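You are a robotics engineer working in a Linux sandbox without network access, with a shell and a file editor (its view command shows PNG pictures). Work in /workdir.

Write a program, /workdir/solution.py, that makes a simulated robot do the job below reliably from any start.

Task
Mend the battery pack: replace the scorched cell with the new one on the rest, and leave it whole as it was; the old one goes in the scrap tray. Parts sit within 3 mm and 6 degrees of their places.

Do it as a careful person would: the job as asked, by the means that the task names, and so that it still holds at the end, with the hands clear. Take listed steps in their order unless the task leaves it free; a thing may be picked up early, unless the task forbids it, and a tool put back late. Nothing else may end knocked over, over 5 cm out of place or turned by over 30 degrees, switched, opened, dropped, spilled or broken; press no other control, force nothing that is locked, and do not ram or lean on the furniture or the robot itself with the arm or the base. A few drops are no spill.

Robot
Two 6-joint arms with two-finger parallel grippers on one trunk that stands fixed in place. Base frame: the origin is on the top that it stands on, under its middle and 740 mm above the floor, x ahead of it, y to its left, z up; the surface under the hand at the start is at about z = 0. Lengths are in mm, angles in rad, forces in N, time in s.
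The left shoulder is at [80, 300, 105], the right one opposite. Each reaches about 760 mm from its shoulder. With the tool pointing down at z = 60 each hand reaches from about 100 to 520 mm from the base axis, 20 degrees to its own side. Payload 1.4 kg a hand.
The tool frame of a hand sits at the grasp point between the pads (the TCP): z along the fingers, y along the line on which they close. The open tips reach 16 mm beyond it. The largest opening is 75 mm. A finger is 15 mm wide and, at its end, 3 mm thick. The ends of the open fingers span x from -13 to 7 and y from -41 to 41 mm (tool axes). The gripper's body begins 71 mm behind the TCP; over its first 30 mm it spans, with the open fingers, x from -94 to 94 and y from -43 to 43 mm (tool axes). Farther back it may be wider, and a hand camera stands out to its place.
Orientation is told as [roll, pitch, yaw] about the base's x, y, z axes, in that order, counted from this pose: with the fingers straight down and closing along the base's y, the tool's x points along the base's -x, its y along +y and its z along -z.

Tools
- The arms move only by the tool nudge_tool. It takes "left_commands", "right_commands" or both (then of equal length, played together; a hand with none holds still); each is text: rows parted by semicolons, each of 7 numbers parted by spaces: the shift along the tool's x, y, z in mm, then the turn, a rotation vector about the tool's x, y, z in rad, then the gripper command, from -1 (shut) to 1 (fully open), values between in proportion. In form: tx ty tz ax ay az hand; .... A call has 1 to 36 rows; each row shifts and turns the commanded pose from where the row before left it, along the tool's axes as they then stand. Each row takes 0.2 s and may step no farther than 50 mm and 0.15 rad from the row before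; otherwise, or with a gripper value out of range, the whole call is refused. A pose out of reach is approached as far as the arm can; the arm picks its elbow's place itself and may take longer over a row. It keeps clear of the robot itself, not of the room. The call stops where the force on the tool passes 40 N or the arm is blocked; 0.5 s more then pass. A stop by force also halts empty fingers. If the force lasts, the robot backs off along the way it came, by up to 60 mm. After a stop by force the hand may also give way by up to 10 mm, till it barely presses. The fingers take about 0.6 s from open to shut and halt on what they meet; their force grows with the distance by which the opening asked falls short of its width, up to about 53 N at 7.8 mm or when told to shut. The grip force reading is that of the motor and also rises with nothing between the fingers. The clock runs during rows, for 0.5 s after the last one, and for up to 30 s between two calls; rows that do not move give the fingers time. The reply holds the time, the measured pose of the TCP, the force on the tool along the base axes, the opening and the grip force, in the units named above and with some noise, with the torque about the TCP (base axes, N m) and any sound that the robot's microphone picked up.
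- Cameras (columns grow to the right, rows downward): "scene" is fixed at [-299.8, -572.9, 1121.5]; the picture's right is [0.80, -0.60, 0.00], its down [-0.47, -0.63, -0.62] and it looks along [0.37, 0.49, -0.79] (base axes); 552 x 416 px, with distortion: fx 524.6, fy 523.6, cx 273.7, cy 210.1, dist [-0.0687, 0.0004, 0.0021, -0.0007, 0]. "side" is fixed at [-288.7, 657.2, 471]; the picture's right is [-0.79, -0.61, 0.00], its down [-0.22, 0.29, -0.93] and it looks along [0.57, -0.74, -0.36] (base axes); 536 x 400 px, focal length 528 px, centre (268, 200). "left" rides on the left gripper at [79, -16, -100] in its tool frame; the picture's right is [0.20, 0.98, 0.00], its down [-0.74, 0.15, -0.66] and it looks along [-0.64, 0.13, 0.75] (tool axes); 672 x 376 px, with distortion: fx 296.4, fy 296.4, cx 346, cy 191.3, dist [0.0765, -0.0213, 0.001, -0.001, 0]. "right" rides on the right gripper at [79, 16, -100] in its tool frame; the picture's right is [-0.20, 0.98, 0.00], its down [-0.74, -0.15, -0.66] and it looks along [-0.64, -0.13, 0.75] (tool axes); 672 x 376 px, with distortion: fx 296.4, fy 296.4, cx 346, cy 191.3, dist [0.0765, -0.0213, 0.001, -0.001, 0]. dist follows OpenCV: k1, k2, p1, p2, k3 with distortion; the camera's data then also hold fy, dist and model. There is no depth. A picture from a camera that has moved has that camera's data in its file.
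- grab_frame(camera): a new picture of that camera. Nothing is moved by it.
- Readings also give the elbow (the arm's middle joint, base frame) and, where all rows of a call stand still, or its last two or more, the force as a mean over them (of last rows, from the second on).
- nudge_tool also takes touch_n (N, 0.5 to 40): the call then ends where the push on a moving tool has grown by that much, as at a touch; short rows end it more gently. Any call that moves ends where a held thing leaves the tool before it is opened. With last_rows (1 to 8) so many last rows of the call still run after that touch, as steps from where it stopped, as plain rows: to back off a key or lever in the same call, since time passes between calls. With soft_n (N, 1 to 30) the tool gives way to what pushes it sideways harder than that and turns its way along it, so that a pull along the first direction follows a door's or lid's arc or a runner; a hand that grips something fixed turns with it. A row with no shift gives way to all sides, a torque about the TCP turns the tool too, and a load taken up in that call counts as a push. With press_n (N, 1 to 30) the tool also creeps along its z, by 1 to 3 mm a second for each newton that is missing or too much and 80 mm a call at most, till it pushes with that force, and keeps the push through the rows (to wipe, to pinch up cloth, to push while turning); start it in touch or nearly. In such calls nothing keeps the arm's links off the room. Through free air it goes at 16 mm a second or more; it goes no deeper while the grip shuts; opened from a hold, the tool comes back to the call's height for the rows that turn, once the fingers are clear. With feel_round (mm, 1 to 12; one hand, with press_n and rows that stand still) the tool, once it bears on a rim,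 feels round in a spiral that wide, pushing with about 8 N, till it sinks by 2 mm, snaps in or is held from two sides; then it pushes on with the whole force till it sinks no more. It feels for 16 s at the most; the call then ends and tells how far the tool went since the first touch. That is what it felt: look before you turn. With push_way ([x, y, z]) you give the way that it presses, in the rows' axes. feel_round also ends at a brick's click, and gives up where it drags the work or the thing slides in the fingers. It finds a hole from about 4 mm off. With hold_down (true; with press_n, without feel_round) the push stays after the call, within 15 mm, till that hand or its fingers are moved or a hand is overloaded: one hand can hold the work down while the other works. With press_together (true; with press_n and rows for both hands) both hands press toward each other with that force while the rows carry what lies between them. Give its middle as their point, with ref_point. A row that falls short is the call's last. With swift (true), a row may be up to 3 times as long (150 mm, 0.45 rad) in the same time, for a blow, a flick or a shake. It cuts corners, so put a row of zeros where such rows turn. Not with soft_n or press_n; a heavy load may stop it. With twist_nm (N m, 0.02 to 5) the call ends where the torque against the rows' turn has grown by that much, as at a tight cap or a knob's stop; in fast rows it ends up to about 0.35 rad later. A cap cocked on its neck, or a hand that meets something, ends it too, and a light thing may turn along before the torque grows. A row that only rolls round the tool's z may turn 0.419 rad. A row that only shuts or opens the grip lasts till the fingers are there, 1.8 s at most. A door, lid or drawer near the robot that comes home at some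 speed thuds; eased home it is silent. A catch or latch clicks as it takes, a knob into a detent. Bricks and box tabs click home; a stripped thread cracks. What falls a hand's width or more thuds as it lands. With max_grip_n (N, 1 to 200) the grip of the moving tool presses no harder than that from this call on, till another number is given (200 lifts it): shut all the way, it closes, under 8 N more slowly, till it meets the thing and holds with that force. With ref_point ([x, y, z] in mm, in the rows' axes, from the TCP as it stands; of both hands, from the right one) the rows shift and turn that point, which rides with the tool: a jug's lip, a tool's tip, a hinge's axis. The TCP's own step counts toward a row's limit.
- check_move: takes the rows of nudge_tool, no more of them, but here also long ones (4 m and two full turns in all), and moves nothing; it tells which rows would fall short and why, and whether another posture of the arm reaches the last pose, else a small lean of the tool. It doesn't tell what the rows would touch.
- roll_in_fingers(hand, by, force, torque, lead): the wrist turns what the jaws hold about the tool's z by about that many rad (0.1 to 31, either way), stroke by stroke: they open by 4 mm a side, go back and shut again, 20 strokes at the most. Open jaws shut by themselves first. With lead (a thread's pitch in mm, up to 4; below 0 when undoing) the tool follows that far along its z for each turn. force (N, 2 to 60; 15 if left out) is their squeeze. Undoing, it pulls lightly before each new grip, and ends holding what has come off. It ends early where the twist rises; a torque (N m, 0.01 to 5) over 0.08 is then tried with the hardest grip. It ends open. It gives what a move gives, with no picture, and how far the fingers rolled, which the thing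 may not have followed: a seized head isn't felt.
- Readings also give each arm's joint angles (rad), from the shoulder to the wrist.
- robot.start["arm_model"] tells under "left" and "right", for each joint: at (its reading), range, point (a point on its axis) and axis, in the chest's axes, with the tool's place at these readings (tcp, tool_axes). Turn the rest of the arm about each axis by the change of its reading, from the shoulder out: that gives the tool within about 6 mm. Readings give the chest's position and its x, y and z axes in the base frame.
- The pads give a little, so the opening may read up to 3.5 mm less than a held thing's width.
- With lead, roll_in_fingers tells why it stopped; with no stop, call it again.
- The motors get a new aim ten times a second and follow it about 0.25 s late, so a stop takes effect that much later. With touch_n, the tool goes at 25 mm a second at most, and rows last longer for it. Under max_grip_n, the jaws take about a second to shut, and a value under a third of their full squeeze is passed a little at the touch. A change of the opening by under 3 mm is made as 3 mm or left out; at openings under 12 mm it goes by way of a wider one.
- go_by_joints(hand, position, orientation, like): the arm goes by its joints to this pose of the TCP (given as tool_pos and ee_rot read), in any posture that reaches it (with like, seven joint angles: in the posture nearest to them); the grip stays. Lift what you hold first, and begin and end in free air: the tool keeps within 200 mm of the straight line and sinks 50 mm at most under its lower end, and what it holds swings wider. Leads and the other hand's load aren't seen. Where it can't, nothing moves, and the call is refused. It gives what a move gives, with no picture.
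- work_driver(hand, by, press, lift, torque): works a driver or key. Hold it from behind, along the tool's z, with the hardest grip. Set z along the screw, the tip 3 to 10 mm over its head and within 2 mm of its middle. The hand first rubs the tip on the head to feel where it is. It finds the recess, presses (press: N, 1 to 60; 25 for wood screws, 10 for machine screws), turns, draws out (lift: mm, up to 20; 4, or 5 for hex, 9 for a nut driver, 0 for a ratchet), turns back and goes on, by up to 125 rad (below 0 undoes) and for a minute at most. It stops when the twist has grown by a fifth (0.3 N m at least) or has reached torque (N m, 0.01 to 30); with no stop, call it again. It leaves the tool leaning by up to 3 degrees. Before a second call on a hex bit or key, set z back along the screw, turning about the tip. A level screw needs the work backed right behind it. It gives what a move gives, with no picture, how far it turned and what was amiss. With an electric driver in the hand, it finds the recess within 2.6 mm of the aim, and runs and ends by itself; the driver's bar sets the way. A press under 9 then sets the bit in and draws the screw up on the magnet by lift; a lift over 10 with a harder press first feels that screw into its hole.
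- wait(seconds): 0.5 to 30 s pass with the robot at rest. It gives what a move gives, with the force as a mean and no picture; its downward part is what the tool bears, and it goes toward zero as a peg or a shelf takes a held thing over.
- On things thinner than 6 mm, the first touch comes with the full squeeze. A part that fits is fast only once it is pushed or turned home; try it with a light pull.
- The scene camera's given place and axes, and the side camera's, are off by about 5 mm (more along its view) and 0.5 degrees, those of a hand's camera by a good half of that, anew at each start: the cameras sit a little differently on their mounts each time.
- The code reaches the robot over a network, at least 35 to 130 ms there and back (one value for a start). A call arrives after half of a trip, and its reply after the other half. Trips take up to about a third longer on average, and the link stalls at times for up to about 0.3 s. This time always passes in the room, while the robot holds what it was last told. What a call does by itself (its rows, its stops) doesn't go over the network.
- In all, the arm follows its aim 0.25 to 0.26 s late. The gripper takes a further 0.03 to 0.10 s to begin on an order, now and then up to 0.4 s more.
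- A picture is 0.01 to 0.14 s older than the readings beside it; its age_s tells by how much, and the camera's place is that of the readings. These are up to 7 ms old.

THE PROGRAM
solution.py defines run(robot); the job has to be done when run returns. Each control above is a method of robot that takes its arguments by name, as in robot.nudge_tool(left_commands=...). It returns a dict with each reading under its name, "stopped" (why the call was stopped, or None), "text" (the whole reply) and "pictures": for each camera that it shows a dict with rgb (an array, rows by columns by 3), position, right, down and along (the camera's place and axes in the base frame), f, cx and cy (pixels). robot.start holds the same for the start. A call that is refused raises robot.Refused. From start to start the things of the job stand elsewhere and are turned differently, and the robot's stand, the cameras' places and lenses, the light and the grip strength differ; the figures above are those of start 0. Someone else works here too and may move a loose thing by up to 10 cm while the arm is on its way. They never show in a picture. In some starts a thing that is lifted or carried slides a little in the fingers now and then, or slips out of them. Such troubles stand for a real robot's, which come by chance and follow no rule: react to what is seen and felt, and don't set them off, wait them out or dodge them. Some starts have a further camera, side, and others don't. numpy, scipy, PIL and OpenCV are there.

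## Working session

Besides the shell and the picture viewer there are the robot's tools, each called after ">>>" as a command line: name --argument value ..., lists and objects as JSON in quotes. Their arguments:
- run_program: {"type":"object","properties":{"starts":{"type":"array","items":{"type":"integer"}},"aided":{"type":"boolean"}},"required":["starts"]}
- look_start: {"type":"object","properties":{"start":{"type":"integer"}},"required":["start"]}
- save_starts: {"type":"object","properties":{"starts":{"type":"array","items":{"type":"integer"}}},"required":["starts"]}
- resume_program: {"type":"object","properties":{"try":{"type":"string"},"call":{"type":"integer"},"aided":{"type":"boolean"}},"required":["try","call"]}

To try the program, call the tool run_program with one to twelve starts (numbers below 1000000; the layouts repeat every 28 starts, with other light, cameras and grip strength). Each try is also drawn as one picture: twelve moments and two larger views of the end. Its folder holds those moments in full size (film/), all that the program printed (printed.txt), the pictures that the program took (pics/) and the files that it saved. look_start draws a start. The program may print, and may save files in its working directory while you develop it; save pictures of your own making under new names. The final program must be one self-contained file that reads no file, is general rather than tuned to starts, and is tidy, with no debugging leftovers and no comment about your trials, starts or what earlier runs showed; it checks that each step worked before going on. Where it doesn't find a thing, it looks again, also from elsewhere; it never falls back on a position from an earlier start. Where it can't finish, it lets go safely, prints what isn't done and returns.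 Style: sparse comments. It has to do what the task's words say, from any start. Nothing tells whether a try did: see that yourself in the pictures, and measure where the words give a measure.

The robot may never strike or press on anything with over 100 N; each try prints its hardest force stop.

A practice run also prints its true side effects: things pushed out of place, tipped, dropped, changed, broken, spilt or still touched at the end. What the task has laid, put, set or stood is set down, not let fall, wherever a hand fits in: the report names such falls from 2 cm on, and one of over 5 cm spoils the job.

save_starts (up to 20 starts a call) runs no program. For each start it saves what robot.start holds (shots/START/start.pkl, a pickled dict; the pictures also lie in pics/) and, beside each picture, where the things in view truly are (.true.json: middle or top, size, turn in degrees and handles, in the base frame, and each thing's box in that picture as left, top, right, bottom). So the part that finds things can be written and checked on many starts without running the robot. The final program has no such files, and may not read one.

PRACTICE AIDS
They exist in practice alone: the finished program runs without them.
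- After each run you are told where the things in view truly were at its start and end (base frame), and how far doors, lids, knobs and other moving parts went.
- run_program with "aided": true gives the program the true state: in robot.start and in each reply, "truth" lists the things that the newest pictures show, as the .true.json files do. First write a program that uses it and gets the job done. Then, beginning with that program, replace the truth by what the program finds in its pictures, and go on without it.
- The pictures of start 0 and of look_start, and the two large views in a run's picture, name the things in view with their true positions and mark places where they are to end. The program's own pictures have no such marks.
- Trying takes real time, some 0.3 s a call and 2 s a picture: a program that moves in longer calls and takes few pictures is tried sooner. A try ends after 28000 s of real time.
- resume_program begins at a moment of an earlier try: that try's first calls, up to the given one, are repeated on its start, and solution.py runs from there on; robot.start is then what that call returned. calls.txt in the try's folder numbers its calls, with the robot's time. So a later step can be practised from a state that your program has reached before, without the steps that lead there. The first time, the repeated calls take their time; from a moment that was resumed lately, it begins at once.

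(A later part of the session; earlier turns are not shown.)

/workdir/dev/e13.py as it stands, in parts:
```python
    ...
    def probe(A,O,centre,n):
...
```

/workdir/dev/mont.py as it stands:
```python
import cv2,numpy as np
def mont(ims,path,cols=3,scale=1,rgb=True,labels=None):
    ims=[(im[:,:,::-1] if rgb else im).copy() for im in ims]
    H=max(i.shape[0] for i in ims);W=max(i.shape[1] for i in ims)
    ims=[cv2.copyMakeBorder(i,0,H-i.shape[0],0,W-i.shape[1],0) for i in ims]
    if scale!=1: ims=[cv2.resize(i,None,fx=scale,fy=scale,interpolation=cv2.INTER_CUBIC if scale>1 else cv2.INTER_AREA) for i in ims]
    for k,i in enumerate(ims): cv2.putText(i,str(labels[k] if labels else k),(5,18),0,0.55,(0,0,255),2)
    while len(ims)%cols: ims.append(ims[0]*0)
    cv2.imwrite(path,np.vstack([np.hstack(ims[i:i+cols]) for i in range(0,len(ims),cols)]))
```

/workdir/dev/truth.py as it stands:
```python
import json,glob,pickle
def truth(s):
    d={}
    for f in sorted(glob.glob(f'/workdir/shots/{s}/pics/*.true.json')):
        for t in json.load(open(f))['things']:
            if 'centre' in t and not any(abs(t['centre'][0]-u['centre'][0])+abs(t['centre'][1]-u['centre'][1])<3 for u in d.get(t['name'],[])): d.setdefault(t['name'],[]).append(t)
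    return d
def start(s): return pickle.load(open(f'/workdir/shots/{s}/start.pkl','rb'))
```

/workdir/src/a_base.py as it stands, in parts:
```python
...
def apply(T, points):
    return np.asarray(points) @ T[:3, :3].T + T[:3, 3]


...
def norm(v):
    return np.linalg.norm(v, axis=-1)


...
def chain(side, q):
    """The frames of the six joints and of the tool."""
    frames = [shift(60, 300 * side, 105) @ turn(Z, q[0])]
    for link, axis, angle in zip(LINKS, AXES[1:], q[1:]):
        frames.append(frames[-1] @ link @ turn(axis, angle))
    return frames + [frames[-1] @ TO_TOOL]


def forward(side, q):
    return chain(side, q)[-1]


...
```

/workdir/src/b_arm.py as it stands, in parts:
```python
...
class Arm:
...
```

```bash
cd /workdir; cat dev/e13.py; cat > dev/g1.py <<'E'
exec(open('src/a_base.py').read())
import pickle,re
P=pickle.load(open('runs/021_start1/probe.pkl','rb'))
FINGER=[(-3,1.5,9,7),(-5,3,-5,11),(-8,6,-22,15),(-12,10,-45,21),(-38,6,-50,17),(-15,12,-65,24),(-68,8,-66,22)]
def spheres(side,q,w):
    F=chain(side,q)
    S=[(x,s*(y+w/2),z,r) for s in (-1,1) for x,y,z,r in FINGER]+[(x,y,-85,32) for x in (-20,-68) for y in (-18,18)]+[(-44,0,-130,35),(79,-16*side,-112,28),(30,-8*side,-115,15)]
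    S=np.array(S,float); S[:,:3]=apply(F[-1],S[:,:3])
    p=[f[:3,3] for f in F]
    L=[(p[4],40),(p[3],42)]+[(p[3]+(p[2]-p[3])*t,38) for t in (.2,.4,.6,.8)]+[(p[2],48)]+[(p[2]+(p[1]-p[2])*t,38) for t in (.25,.5,.75,1)]
    return np.vstack([S,[np.r_[c,r] for c,r in L]])
np.set_printoptions(precision=0,suppress=True,linewidth=200)
for p in P:
    m=re.search(r'\(row (\d+): ([^;]*);',p['text'])
    k=int(m.group(1)) if m else 99
    if k==1: continue
    w=[(v+1)*37.5 for v in p['w']]
    def cl(q):
        A=spheres(1,q,w[0])
        if p['kind'][0]==0:
            d=np.hypot(A[:,0],A[:,1])-A[:,3]; i=d.argmin(); return d[i],i,A[i,:3]
        B=spheres(-1,p['oc'],w[1]); D=norm(A[:,None,:3]-B[None,:,:3])-A[:,None,3]-B[None,:,3]; i,j=np.unravel_index(D.argmin(),D.shape); return D[i,j],i,j
    if k==99 or 'meet' not in m.group(2): 
        c=min((cl(q) for q in p['As'][:k-1]),key=lambda c:c[0]); print('ok  ',p['kind'],'%.0f'%c[0],c[1:], m and m.group(2)); continue
    a,b=cl(p['As'][k-2]),cl(p['As'][k-1]); print('hit ',p['kind'],'%.0f %.0f'%(a[0],b[0]),b[1:],m.group(2)[-9:],w)
E
python3 dev/g1.py | sed 's/np.int64//g; s/np.float64//g; s/array//g'
```

```text
def run(robot):
    L,R=Arm(robot,'left'),Arm(robot,'right'); d=np.radians
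    rng=np.random.default_rng(0); PR=[]
    lo=np.array([-2.5,-1.5,-1.5,-1.5,-1.5,-2.]);hi=np.array([2.5,2,1.45,1.5,1.5,2])
    def probe(A,O,centre,n):
        k=0
        while k<n:
            u=rng.normal(size=3)*[1,1,.25];u/=np.linalg.norm(u)
            Rr=rz(rng.uniform(-3.2,3.2))@ry(rng.uniform(0,.8))@rz(rng.uniform(-3.2,3.2))@R0
            c=np.array(centre)+rng.normal(size=3)*[25,25,15]
            ps=[c+u*s for s in np.linspace(280,42,35)]
            As=[ik(A.h,p,Rr) for p in ps]
            if any(a is None or (a<lo).any() or (a>hi).any() for a in As) or min(p[2] for p in ps)<-30: continue
            rows=rows_to(*A.c,ps[0],Rr,A.g,n=1)+[list(Rr.T@(ps[1]-ps[0]))+[0,0,0,A.g]]*34
            try: t=robot.check_move(**{A.h+'_commands':txt(rows)})['text']
            except robot.Refused as e: t='REFUSED '+str(e)
            PR.append(dict(h=A.h,As=As,other=O.a(),oc=ik(O.h,*O.c),w=(A.g,O.g),text=t,kind=centre));k+=1
    try:
        R.goto(tool([300,-400,150],0),n=0)
        L.goto(tool([250,220,130],0),n=0)
        probe(L,R,(0,0,30),40)
        L.goto(tool([300,300,130],0),n=0)
        for yaw in (d(0),d(90),d(135)):
            R.goto(tool([270,-100,90],yaw),n=0)
            L.goto(tool([260,110,110],d(-85),-.6),n=0);L.r=L.r;L.pic();LOG[-1]['T']=(L.T(),R.T(),R.a()+R.off)
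            probe(L,R,(270,-100,90),25)
            if yaw==0: R.grip(0);L.r=R.r;L.pic();LOG[-1]['T']=(L.T(),R.T(),R.a()+R.off)
        L.pic('side');LOG[-1]['T']=(L.T(),R.T(),R.a()+R.off)
    finally: save(); pickle.dump(PR,open('probe.pkl','wb'))
    for p in PR[:3]+PR[45:47]: print(p['text'][:500])
hit  (0, 0, 30) 91 84 ((13), ([-106.,    4.,  145.])) ot's body [(75.0), (75.0)]
hit  (0, 0, 30) 24 18 ((22), ([ 56., -19., 279.])) ot's body [(75.0), (75.0)]
hit  (0, 0, 30) 46 39 ((5), ([63., -8., 84.])) ot's body [(75.0), (75.0)]
hit  (0, 0, 30) 29 22 ((6), ([ 40.,  18., 135.])) ot's body [(75.0), (75.0)]
hit  (0, 0, 30) 12 6 ((6), ([ 27.,   6., 124.])) ot's body [(75.0), (75.0)]
hit  (0, 0, 30) 35 28 ((3), ([45., 21., 80.])) ot's body [(75.0), (75.0)]
hit  (0, 0, 30) 30 24 ((17), ([ 32.,  45., 106.])) ot's body [(75.0), (75.0)]
hit  (0, 0, 30) 33 29 ((5), ([ 45., -28., 104.])) ot's body [(75.0), (75.0)]
hit  (0, 0, 30) 30 24 ((6), ([ 42.,  19., 110.])) ot's body [(75.0), (75.0)]
hit  (0, 0, 30) 34 28 ((0), ([35., -3., 61.])) ot's body [(75.0), (75.0)]
hit  (0, 0, 30) 9 3 ((19), ([ 17., -26., 136.])) ot's body [(75.0), (75.0)]
hit  (0, 0, 30) 15 13 ((5), ([ 14.,  35., 142.])) ot's body [(75.0), (75.0)]
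hit  (0, 0, 30) 33 29 ((5), ([ 47., -25., 122.])) ot's body [(75.0), (75.0)]
ok   (0, 0, 30) 41 ((1), ([ 47., -22.,  72.])) None
hit  (0, 0, 30) 19 15 ((19), ([-15.,  40., 131.])) ot's body [(75.0), (75.0)]
hit  (0, 0, 30) 53 48 ((6), ([69.,  7., 66.])) ot's body [(75.0), (75.0)]
hit  (0, 0, 30) 29 24 ((5), ([ 42., -25., 102.])) ot's body [(75.0), (75.0)]
hit  (0, 0, 30) 15 12 ((19), ([ 12.,  38., 153.])) ot's body [(75.0), (75.0)]
ok   (0, 0, 30) 50 ((12), ([ 74.,  -2., 122.])) None
hit  (270, -100, 90) -31 -32 ((6), (10)) other arm [(75.0), (75.0)]
ok   (270, -100, 90) -24 ((15), (19)) None
ok   (270, -100, 90) -33 ((15), (19)) None
hit  (270, -100, 90) 99 93 ((6), (19)) ot's body [(75.0), (75.0)]
hit  (270, -100, 90) 61 54 ((21), (17)) other arm [(75.0), (75.0)]
hit  (270, -100, 90) -17 -23 ((13), (12)) other arm [(75.0), (75.0)]
hit  (270, -100, 90) -41 -41 ((14), (19)) other arm [(75.0), (75.0)]
ok   (270, -100, 90) -27 ((3), (10)) None
hit  (270, -100, 90) 47 40 ((21), (19)) other arm [(75.0), (75.0)]
hit  (270, -100, 90) -29 -29 ((17), (19)) other arm [(75.0), (75.0)]
hit  (270, -100, 90) -32 -37 ((5), (12)) other arm [(75.0), (75.0)]
ok   (270, -100, 90) -31 ((17), (19)) None
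hit  (270, -100, 90) -34 -32 ((18), (19)) other arm [(75.0), (75.0)]
hit  (270, -100, 90) -27 -30 ((5), (13)) other arm [(75.0), (75.0)]
ok   (270, -100, 90) -22 ((2), (12)) None
hit  (270, -100, 90) -40 -45 ((12), (15)) other arm [(75.0), (0.0)]
hit  (270, -100, 90) -29 -34 ((19), (14)) other arm [(75.0), (0.0)]
hit  (270, -100, 90) -2 -8 ((13), (17)) other arm [(75.0), (0.0)]
hit  (270, -100, 90) -40 -37 ((19), (16)) other arm [(75.0), (0.0)]
hit  (270, -100, 90) 3 -2 ((15), (17)) other arm [(75.0), (0.0)]
hit  (270, -100, 90) 30 25 ((19), (17)) other arm [(75.0), (0.0)]
hit  (270, -100, 90) -18 -24 ((19), (17)) other arm [(75.0), (0.0)]
hit  (270, -100, 90) -11 -16 ((5), (16)) other arm [(75.0), (0.0)]
hit  (270, -100, 90) -10 -16 ((12), (15)) other arm [(75.0), (0.0)]
ok   (270, -100, 90) -33 ((12), (17)) None
hit  (270, -100, 90) -10 -17 ((13), (17)) other arm [(75.0), (0.0)]
hit  (270, -100, 90) -37 -37 ((12), (15)) other arm [(75.0), (0.0)]
hit  (270, -100, 90) 31 26 ((5), (17)) other arm [(75.0), (0.0)]
hit  (270, -100, 90) 18 13 ((5), (16)) other arm [(75.0), (0.0)]
ok   (270, -100, 90) -42 ((12), (17)) None
hit  (270, -100, 90) 46 40 ((16), (16)) other arm [(75.0), (0.0)]
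hit  (270, -100, 90) 12 6 ((16), (16)) other arm [(75.0), (0.0)]
hit  (270, -100, 90) 25 19 ((13), (17)) other arm [(75.0), (0.0)]
hit  (270, -100, 90) 73 66 ((6), (17)) ot's body [(75.0), (0.0)]
hit  (270, -100, 90) 32 26 ((17), (21)) other arm [(75.0), (0.0)]
hit  (270, -100, 90) -37 -36 ((19), (14)) other arm [(75.0), (0.0)]
hit  (270, -100, 90) 47 41 ((16), (16)) other arm [(75.0), (0.0)]
hit  (270, -100, 90) 60 53 ((21), (14)) other arm [(75.0), (0.0)]
hit  (270, -100, 90) 18 13 ((1), (16)) other arm [(75.0), (0.0)]
hit  (270, -100, 90) -49 -50 ((19), (16)) other arm [(75.0), (0.0)]
hit  (270, -100, 90) 8 1 ((13), (18)) other arm [(75.0), (0.0)]
hit  (270, -100, 90) 7 5 ((19), (16)) other arm [(75.0), (0.0)]
hit  (270, -100, 90) 17 11 ((6), (14)) other arm [(75.0), (0.0)]
hit  (270, -100, 90) 47 40 ((17), (14)) other arm [(75.0), (0.0)]
hit  (270, -100, 90) 16 10 ((17), (17)) other arm [(75.0), (0.0)]
hit  (270, -100, 90) -15 -21 ((19), (20)) other arm [(75.0), (0.0)]
hit  (270, -100, 90) 39 32 ((6), (16)) other arm [(75.0), (0.0)]
hit  (270, -100, 90) 59 52 ((21), (16)) other arm [(75.0), (0.0)]
```

```bash
cd /workdir; cat > dev/g2.py <<'E'
exec(open('src/a_base.py').read())
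import pickle,re,sys
from scipy.optimize import least_squares
P=pickle.load(open('runs/021_start1/probe.pkl','rb'))
np.set_printoptions(precision=0,suppress=True,linewidth=200)
key=sys.argv[1]
D=[]
for p in P:
    m=re.search(r'\(row (\d+): ([^;]*);',p['text']); k=int(m.group(1)) if m else 99
    if k==1: continue
    kind='ok' if k==99 else 'body' if 'body' in m.group(2) else 'arm'
    F=np.array([chain(1,q) for q in p['As'][:k]]); O=np.array(chain(-1,p[key]))
    D.append((kind,F,O,[(v+1)*37.5 for v in p['w']],p['kind'][0]==0))
def sph(F,x,w):
    # x: list of (frame, x,y,z,r)
    out=[]
    for (fr,sym),v in zip(STRUCT,x.reshape(-1,4)):
        for s in ((1,-1) if sym else (0,)):
            c=np.array([v[0],s*(v[1]+(w/2 if sym==2 else 0)),v[2],1]); out.append(np.concatenate([(F[...,fr,:,:]@c)[...,:3],np.full(F.shape[:-3]+(1,),v[3])],-1))
    return np.stack(out,-2)
STRUCT=[(6,0),(6,1),(6,1),(6,2),(6,2),(4,0),(3,0),(6,0)]
x0=np.array([-44,0,-125,45, -70,20,-90,35, -20,20,-90,20, -15,5,-40,10, -3,1,5,8, 0,0,0,45, 0,0,0,45, 79,0,-112,10],float)
def clear(d,x):
    kind,F,O,w,_=d; A=sph(F,x,w[0]); B=sph(O,x,w[1])
    return (norm(A[:,:,None,:3]-B[None,None,:,:3])-A[:,:,None,3]-B[None,None,:,3]).min((1,2))
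def res(x):
    r=[]
    for d in D:
        if d[4] or d[0]=='body': continue
        c=clear(d,x)
        r.append(min(c.min(),0) if d[0]=='ok' else (max(c[-1],0)+min(c[:-1].min(),0)))
    return np.r_[r,(x-x0)*.03]
rng=np.random.default_rng(0); best=[]
for i in range(14):
    s=least_squares(res,x0+rng.normal(size=len(x0))*np.tile([20,12,20,8],len(STRUCT))*(i>0),loss='soft_l1',f_scale=4,max_nfev=30); best.append((s.cost,s.x))
best.sort(key=lambda b:b[0])
for c,x in best[:3]: print(round(c),x.reshape(-1,4).tolist().__repr__() and np.round(x).reshape(-1,4).astype(int).tolist())
print(res(best[0][1])[:-len(x0)])
E
timeout 280 python3 dev/g2.py other & timeout 280 python3 dev/g2.py oc > /tmp/oc.txt; wait; cat /tmp/oc.txt
```

```text
272 [[-52, -7, -147, 36], [-77, 21, -84, 22], [7, -2, -114, 13], [-66, 9, -53, 17], [6, 14, 16, 11], [10, 9, 64, 35], [12, 10, -11, 56], [98, -9, -115, -2]]
282 [[-63, 16, -111, 28], [-90, -1, -97, 26], [-1, 35, -105, 8], [-50, -6, -101, 1], [42, 40, 36, 21], [4, 2, 40, 48], [0, -14, 18, 56], [94, -11, -67, 7]]
320 [[-54, -7, -163, 35], [-62, 30, -76, 31], [-32, 17, -92, -7], [8, -3, -24, 0], [3, -12, 28, -5], [0, 3, 66, 36], [5, -17, -22, 54], [109, 7, -129, 4]]
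[  0.   0.  -1.  -2.  -2.  -1.   0.  20.   0.   0.   0.  -4.   9.   0.  -7.  -0.   0.   0.   2.   1.   3.  -4.   8.   0.  -3.   3.   1.   2.  -1.   0.  -8.   0.   1.  -0.   7. -14.   2.   0.   0.
   1.  -6.  -4.   0.   1.  -1.   2.]
104 [[-34, -1, -163, 32], [-93, -10, -89, 18], [-32, 14, -124, 23], [-27, -1, -35, 2], [6, 55, 10, 21], [5, 7, 49, 43], [-7, -6, 25, 57], [56, -23, -124, -34]]
168 [[-38, -3, -109, 2], [-89, 2, -65, 16], [-4, 16, -58, 3], [-20, 21, -59, 6], [0, -6, -2, 0], [10, 7, 58, 37], [-11, 18, 25, 58], [111, -8, -123, 9]]
204 [[-50, -7, -155, 31], [-67, 27, -69, 27], [-3, -7, -119, 5], [-62, 2, -49, 12], [1, 11, 15, 7], [10, 9, 57, 40], [13, 10, -5, 54], [107, -9, -125, 5]]
[-2. -2. -0.  0. -0.  0.  0.  3. -1.  0.  0.  2. 10.  0.  0.  0.  0.  2. -1.  0.  6.  2. -0.  0. -4. -2. -0.  0. -1. -2. -4.  2.  1.  0.  4.  0.  0.  0.  0.  0. -4. -5.  0. -1.  0.  0.]
```

```bash
cd /workdir; cat > dev/g3.py <<'E'
exec(open('src/a_base.py').read())
import pickle,re,sys
P=pickle.load(open('runs/021_start1/probe.pkl','rb'))
np.set_printoptions(precision=0,suppress=True,linewidth=200)
def sph(side,q):
    F=chain(side,q)
    S=[(6,-40,0,-155,33),(6,-88,0,-88,22),(6,-35,0,-110,36),(4,5,0,50,43),(3,-5,0,22,55)]+[(2,245*t,0,60,38) for t in (.2,.4,.6,.8)]+[(2,0,0,0,48)]
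    return np.array([np.r_[apply(F[s[0]],s[1:4]),s[4]] for s in S])
out=[]
for p in P:
    m=re.search(r'\(row (\d+): ([^;]*);',p['text']); k=int(m.group(1)) if m else 99
    if k==1: continue
    kind='ok' if k==99 else 'body' if 'body' in m.group(2) else 'arm'
    Q=p['As'][:k] if kind=='ok' else [p['As'][k-1]]
    if kind=='body' or p['kind'][0]==0:
        c=[]
        for q in Q:
            A=sph(1,q); d=np.hypot(A[:,0],A[:,1])-A[:,3]; i=d.argmin(); c.append((d[i],i,A[i,:3],forward(1,q)[:3,3],(np.hypot(A[:5,0]-60,A[:5,1]-300)-A[:5,3]).min()))
        c=min(c,key=lambda c:c[0]); print(kind,'%.0f'%c[0],c[1],c[2],c[3],'%.0f'%c[4],q*57)
    else:
        B=sph(-1,p['oc']); out.append((kind,round(min((norm(A[:,None,:3]-B[None,:,:3])-A[:,None,3]-B[None,:,3]).min() for A in [sph(1,q) for q in Q]))))
print(sorted(v for k,v in out if k=='ok'),sorted(v for k,v in out if k=='arm'))
E
python3 dev/g3.py
```

```text
body 100 7 [-103.   92.  353.] [-178.   22.   70.] 320 [-127.   19.    4.   61.    9.  -72.]
body 14 4 [ 56. -40. 290.] [105. -50.  43.] 285 [-90.  13.  19.  43.   5.  51.]
body 70 4 [110.  60. 255.] [96.  3.  9.] 190 [-78.  -2.  46.  20.  -2. -28.]
body 67 1 [ 89.  -5. 144.] [58. 51. 37.] 203 [-74.  -3.  40.  42. -30.  23.]
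body 9 3 [ 51.   8. 242.] [115.  15.  68.] 173 [-91. -11.  42.  31.  15.  29.]
body 74 2 [105.  33. 137.] [42. 82. 53.] 234 [-76.  17.  21.  75. -12. -49.]
body 21 1 [  6.  43. 112.] [56. 66.  0.] 124 [-97. -17.  60.  20.   1.  32.]
body 41 3 [ 84.  -2. 206.] [ 65. -10.  26.] 186 [-85.  -5.  45.  23.   6. -57.]
body 43 1 [ 65.  -2. 154.] [118.  -7.  41.] 142 [-81. -14.  54.  11.  -8.  46.]
body 91 2 [127.  -9. 152.] [73.  3. 50.] 280 [-73.  13.  21.  52. -29.  12.]
body 54 7 [ 92.   2. 327.] [ 86. -96.  39.] 353 [-83.  27.  -1.  52.   3. -33.]
body 26 4 [ 71.  39. 324.] [51. 60. 72.] 206 [-87.  -6.  31.  55.  -0. -25.]
body 41 4 [ 93.  26. 299.] [72.  1. 47.] 221 [-83.  -0.  33.  40.   2. -42.]
ok 93 2 [119.  49. 130.] [51. 10. 46.] 178 [-69.  -5.  49.  24. -29. -55.]
body 69 2 [ 99.  35. 118.] [60. 99. 31.] 232 [-80.  22.  20.  79.   2. -68.]
body 67 8 [105.   2. 272.] [130.  85.  30.] 253 [-81.  20.  19.  68.   9.  16.]
body 49 8 [ 86. -13. 303.] [92. -5. 39.] 308 [-85.  21.  10.  60.   2.   1.]
body 89 2 [118.  42. 108.] [47. 12. 22.] 207 [-70.   3.  45.  31. -25. -71.]
ok 54 7 [ 92.  10. 333.] [ 72. -41.  49.] 322 [-83.  25.   1.  73.   6. -91.]
body 38 4 [ 78.  50. 346.] [93. 77. 97.] 188 [ -85.   -9.   28.   73.   20. -101.]
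body 41 3 [ 78.  31. 301.] [100.  16. 126.] 155 [-86. -18.  32.  51.  22. -81.]
[-7, 21, 23, 34, 44, 58, 65] [-40, -34, -15, -14, -13, -10, -9, -7, -6, -6, -6, -6, -6, -5, -5, -5, -5, -4, -3, -3, -2, -2, -1, -1, -1, 0, 1, 2, 4, 5, 5, 6, 6, 6, 7, 7, 8, 30, 81]
```

```bash
cd /workdir; cat > src/c_view.py <<'E'
# ---------------------------------------------------------------- pictures

TABLE, DARK, YELLOW, WHITE, TEAL, RED, BROWN, HIDDEN = range(8)
PALETTE = np.array([[90, 125, 90], [55, 52, 58], [205, 160, 60], [200, 195, 190],
                    [50, 160, 115], [170, 50, 50], [100, 65, 50]], np.float32)
WIDTH, HEIGHT, FOCUS = 672, 376, 296.4
CENTRE = np.array([335.5, 187.5])
# Outlines of the fingers and the gripper's body in the right camera, shut and fully open, from the centre.
HAND_OUTLINES = [
    ([(-5, -40), (-1, -39), (12, -3), (75, 81), (85, 109), (85, 190), (-10, 190), (-10, 157), (-10, 57), (-8, -16)],
     [(79, -57), (86, -55), (112, -20), (233, 70), (251, 97), (200, 190), (120, 190), (120, 157), (97, 57), (80, -31)]),
    ([(-3, -40), (-7, -39), (-20, -1), (-75, 89), (-100, 190), (5, 190), (5, 135), (0, -16)],
     [(-81, -25), (-87, -24), (-105, 14), (-185, 99), (-230, 190), (-60, 190), (-62, 135), (-73, -1)]),
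    ([(-95, 139), (20, 128), (80, 122), (135, 117), (155, 190), (-100, 190)],
     [(-225, 159), (-20, 133), (0, 159), (155, 157), (155, 190), (-230, 190)])]


def project(points):
    return points[..., :2] / np.maximum(points[..., 2:], 1.0) * FOCUS + CENTRE


def rays(pixels):
    return np.concatenate([(pixels - CENTRE) / FOCUS, np.ones_like(pixels[..., :1])], -1)


def tones(rgb):
    """Two hues and, with less weight, the brightness."""
    r, g, b = np.moveaxis(np.log(rgb + 6), -1, 0)
    return np.stack([g - r, g - b, 0.3 * np.log(rgb.mean(-1) + 6)], -1)


TONES = tones(PALETTE)


class View:
    """A hand camera's picture, undistorted, evened out by the table's colour and sorted into colours."""

    def __init__(self, picture, arm):
        self.arm, self.q, self.gap, self.width = arm, arm.q, arm.gap, arm.width
        lens = np.array([[picture['f'], 0, picture['cx'] - 0.5],
                         [0, picture.get('fy', picture['f']), picture['cy'] - 0.5], [0, 0, 1]])
        pinhole = np.array([[FOCUS, 0, CENTRE[0]], [0, FOCUS, CENTRE[1]], [0, 0, 1]])
        maps = cv2.initUndistortRectifyMap(lens, np.array(picture.get('dist', [0] * 5), float), None, pinhole,
                                           (WIDTH, HEIGHT), cv2.CV_32FC1)
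        raw = np.asarray(picture['rgb'], np.float32)
        rgb = cv2.GaussianBlur(cv2.remap(raw, *maps, cv2.INTER_LINEAR), (0, 0), 0.7)
        self.border = cv2.remap(np.ones(raw.shape[:2], np.float32), *maps, cv2.INTER_LINEAR) < 0.99
        r, g, b = np.moveaxis(rgb, -1, 0)
        green = (g > 1.06 * r) & (g < 1.9 * r) & (g > 1.08 * b) & (g > 30)
        if green.mean() > 0.04:
            arm.gain = PALETTE[TABLE] / np.median(rgb[green], 0)
        self.rgb = (rgb * arm.gain).astype(np.float32)
        smooth = tones(cv2.GaussianBlur(self.rgb, (0, 0), 0.8))
        self.colours = np.argmin([norm(smooth - tone) for tone in TONES], 0).astype(np.uint8)

    def hide(self, spheres, slip):
        """Blanks out the own hand, displaced by `slip` pixels, and spheres given in the camera's axes."""
        mask = self.border.astype(np.uint8)
        for shut, wide in HAND_OUTLINES:
            outline = np.add(shut, np.subtract(wide, shut) * self.width / 75) * [-self.arm.side, 1]
            cv2.fillPoly(mask, [np.int32(np.round(outline + CENTRE + slip))], 1)
        mask = cv2.dilate(mask, np.ones((7, 7), np.uint8))
        for *centre, radius in spheres:
            if centre[2] > radius and norm(centre[:2]) < 2.5 * centre[2]:
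                stretch = (norm(centre) / centre[2]) ** 0.5
                cv2.circle(mask, project(np.array(centre)).astype(int).tolist(),
                           int(FOCUS * (radius + 2) / centre[2] * stretch), 1, -1)
        self.colours[mask > 0] = HIDDEN

    def colour_at(self, pixels):
        u, v = np.moveaxis(np.round(pixels), -1, 0)
        inside = (u >= 2) & (u < WIDTH - 2) & (v >= 2) & (v < HEIGHT - 2)
        return np.where(inside, self.colours[(v * inside).astype(int), (u * inside).astype(int)], HIDDEN)

    def crossings(self, pixels, normals, sides, reach):
        """Along each normal, the best places where the expected two colours meet, and how well they do."""
        steps = np.arange(-2 * reach - 6, 2 * reach + 7) / 2
        lines = (pixels[:, None] + steps[:, None] * normals[:, None]).astype(np.float32)
        rgb = cv2.remap(self.rgb, lines, None, cv2.INTER_LINEAR, borderMode=cv2.BORDER_REPLICATE)
        slope = norm(np.sqrt(rgb[:, 7:-3]) - np.sqrt(rgb[:, 3:-7]))
        before, here, after = slope[:, :-2], slope[:, 1:-1], slope[:, 2:]
        tone, (first, second) = tones(rgb), TONES[sides.T][:, :, None]
        apart = second - first
        low, high = tone[:, 1:-11], tone[:, 11:-1]
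        change = np.sum((high - low) * apart, -1) / norm(apart) ** 2
        misfit = np.maximum(norm(low - first), norm(high - second)) / norm(apart)
        score = np.clip(4 * change - 1, 0, 1) * np.clip(3 - 3 * misfit, 0, 1) * ((here >= before) & (here > after))
        score *= (self.colour_at(lines[:, 6:-6]) != HIDDEN) * here / ndimage.maximum_filter1d(here + 1e-6, 9, 1)
        places = steps[6:-6] + 0.25 * (before - after) / np.minimum(before - 2 * here + after, -1e-6)
        best = np.argsort(-score, 1)[:, :4]
        return np.take_along_axis(places, best, 1), np.take_along_axis(score, best, 1)


E
cat > dev/off.py <<'E'
import sys,glob,pickle,os,time
sys.path.insert(0,'/workdir/dev')
for f in sorted(glob.glob('/workdir/src/[a-e]_*.py')): exec(compile(open(f).read(),f,'exec'))
from mont import mont
from truth import truth,start
np.set_printoptions(precision=2,suppress=True,linewidth=200)
SHOW=np.array([[0,110,0],[40,40,40],[255,220,0],[255,255,255],[0,255,255],[255,0,0],[150,90,30],[90,90,200]],np.uint8)
class Fake:
    class Refused(Exception): pass
    def __init__(s,st): s.start=st
def gam(im): return (255*np.clip(im/255.,0,1)**0.7).astype(np.uint8)
def load(run): return pickle.load(open(glob.glob('/workdir/runs/%s*'%run)[0]+'/log.pkl','rb'))
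E
cat > dev/h1.py <<'E'
exec(open('/workdir/dev/off.py').read())
ims=[];lab=[]
for s,i in ((7,2),(11,2),(12,9),(20,2),(21,9),(23,9)):
    L=load('026_start%d'%s) if s!=1 else load('025'); e=L[i]; k=e['cam']=='right'
    a=Arm(Fake(start(s)),e['cam'],1-2*k); a.q,a.gap,a.width=e['q'][k],e['gap'][k],e['w'][k]; a.gain=np.ones(3)
    t=time.time(); v=View(e['pic'],a); v.hide([],0); print(s,a.gain,time.time()-t)
    ims+=[gam(v.rgb),SHOW[v.colours]]; lab+=[str(s),'']
mont(ims,'v/a.png',4,.7,labels=lab)
E
python3 dev/h1.py
```

```text
7 [1.25 1.39 1.28] 0.08191037178039551
11 [1.16 1.23 1.2 ] 0.07048821449279785
12 [1.46 1.68 1.62] 0.06566524505615234
20 [1.26 1.45 1.44] 0.06786704063415527
21 [1.24 1.41 1.38] 0.06905293464660645
23 [0.94 1.05 1.02] 0.0632927417755127
```

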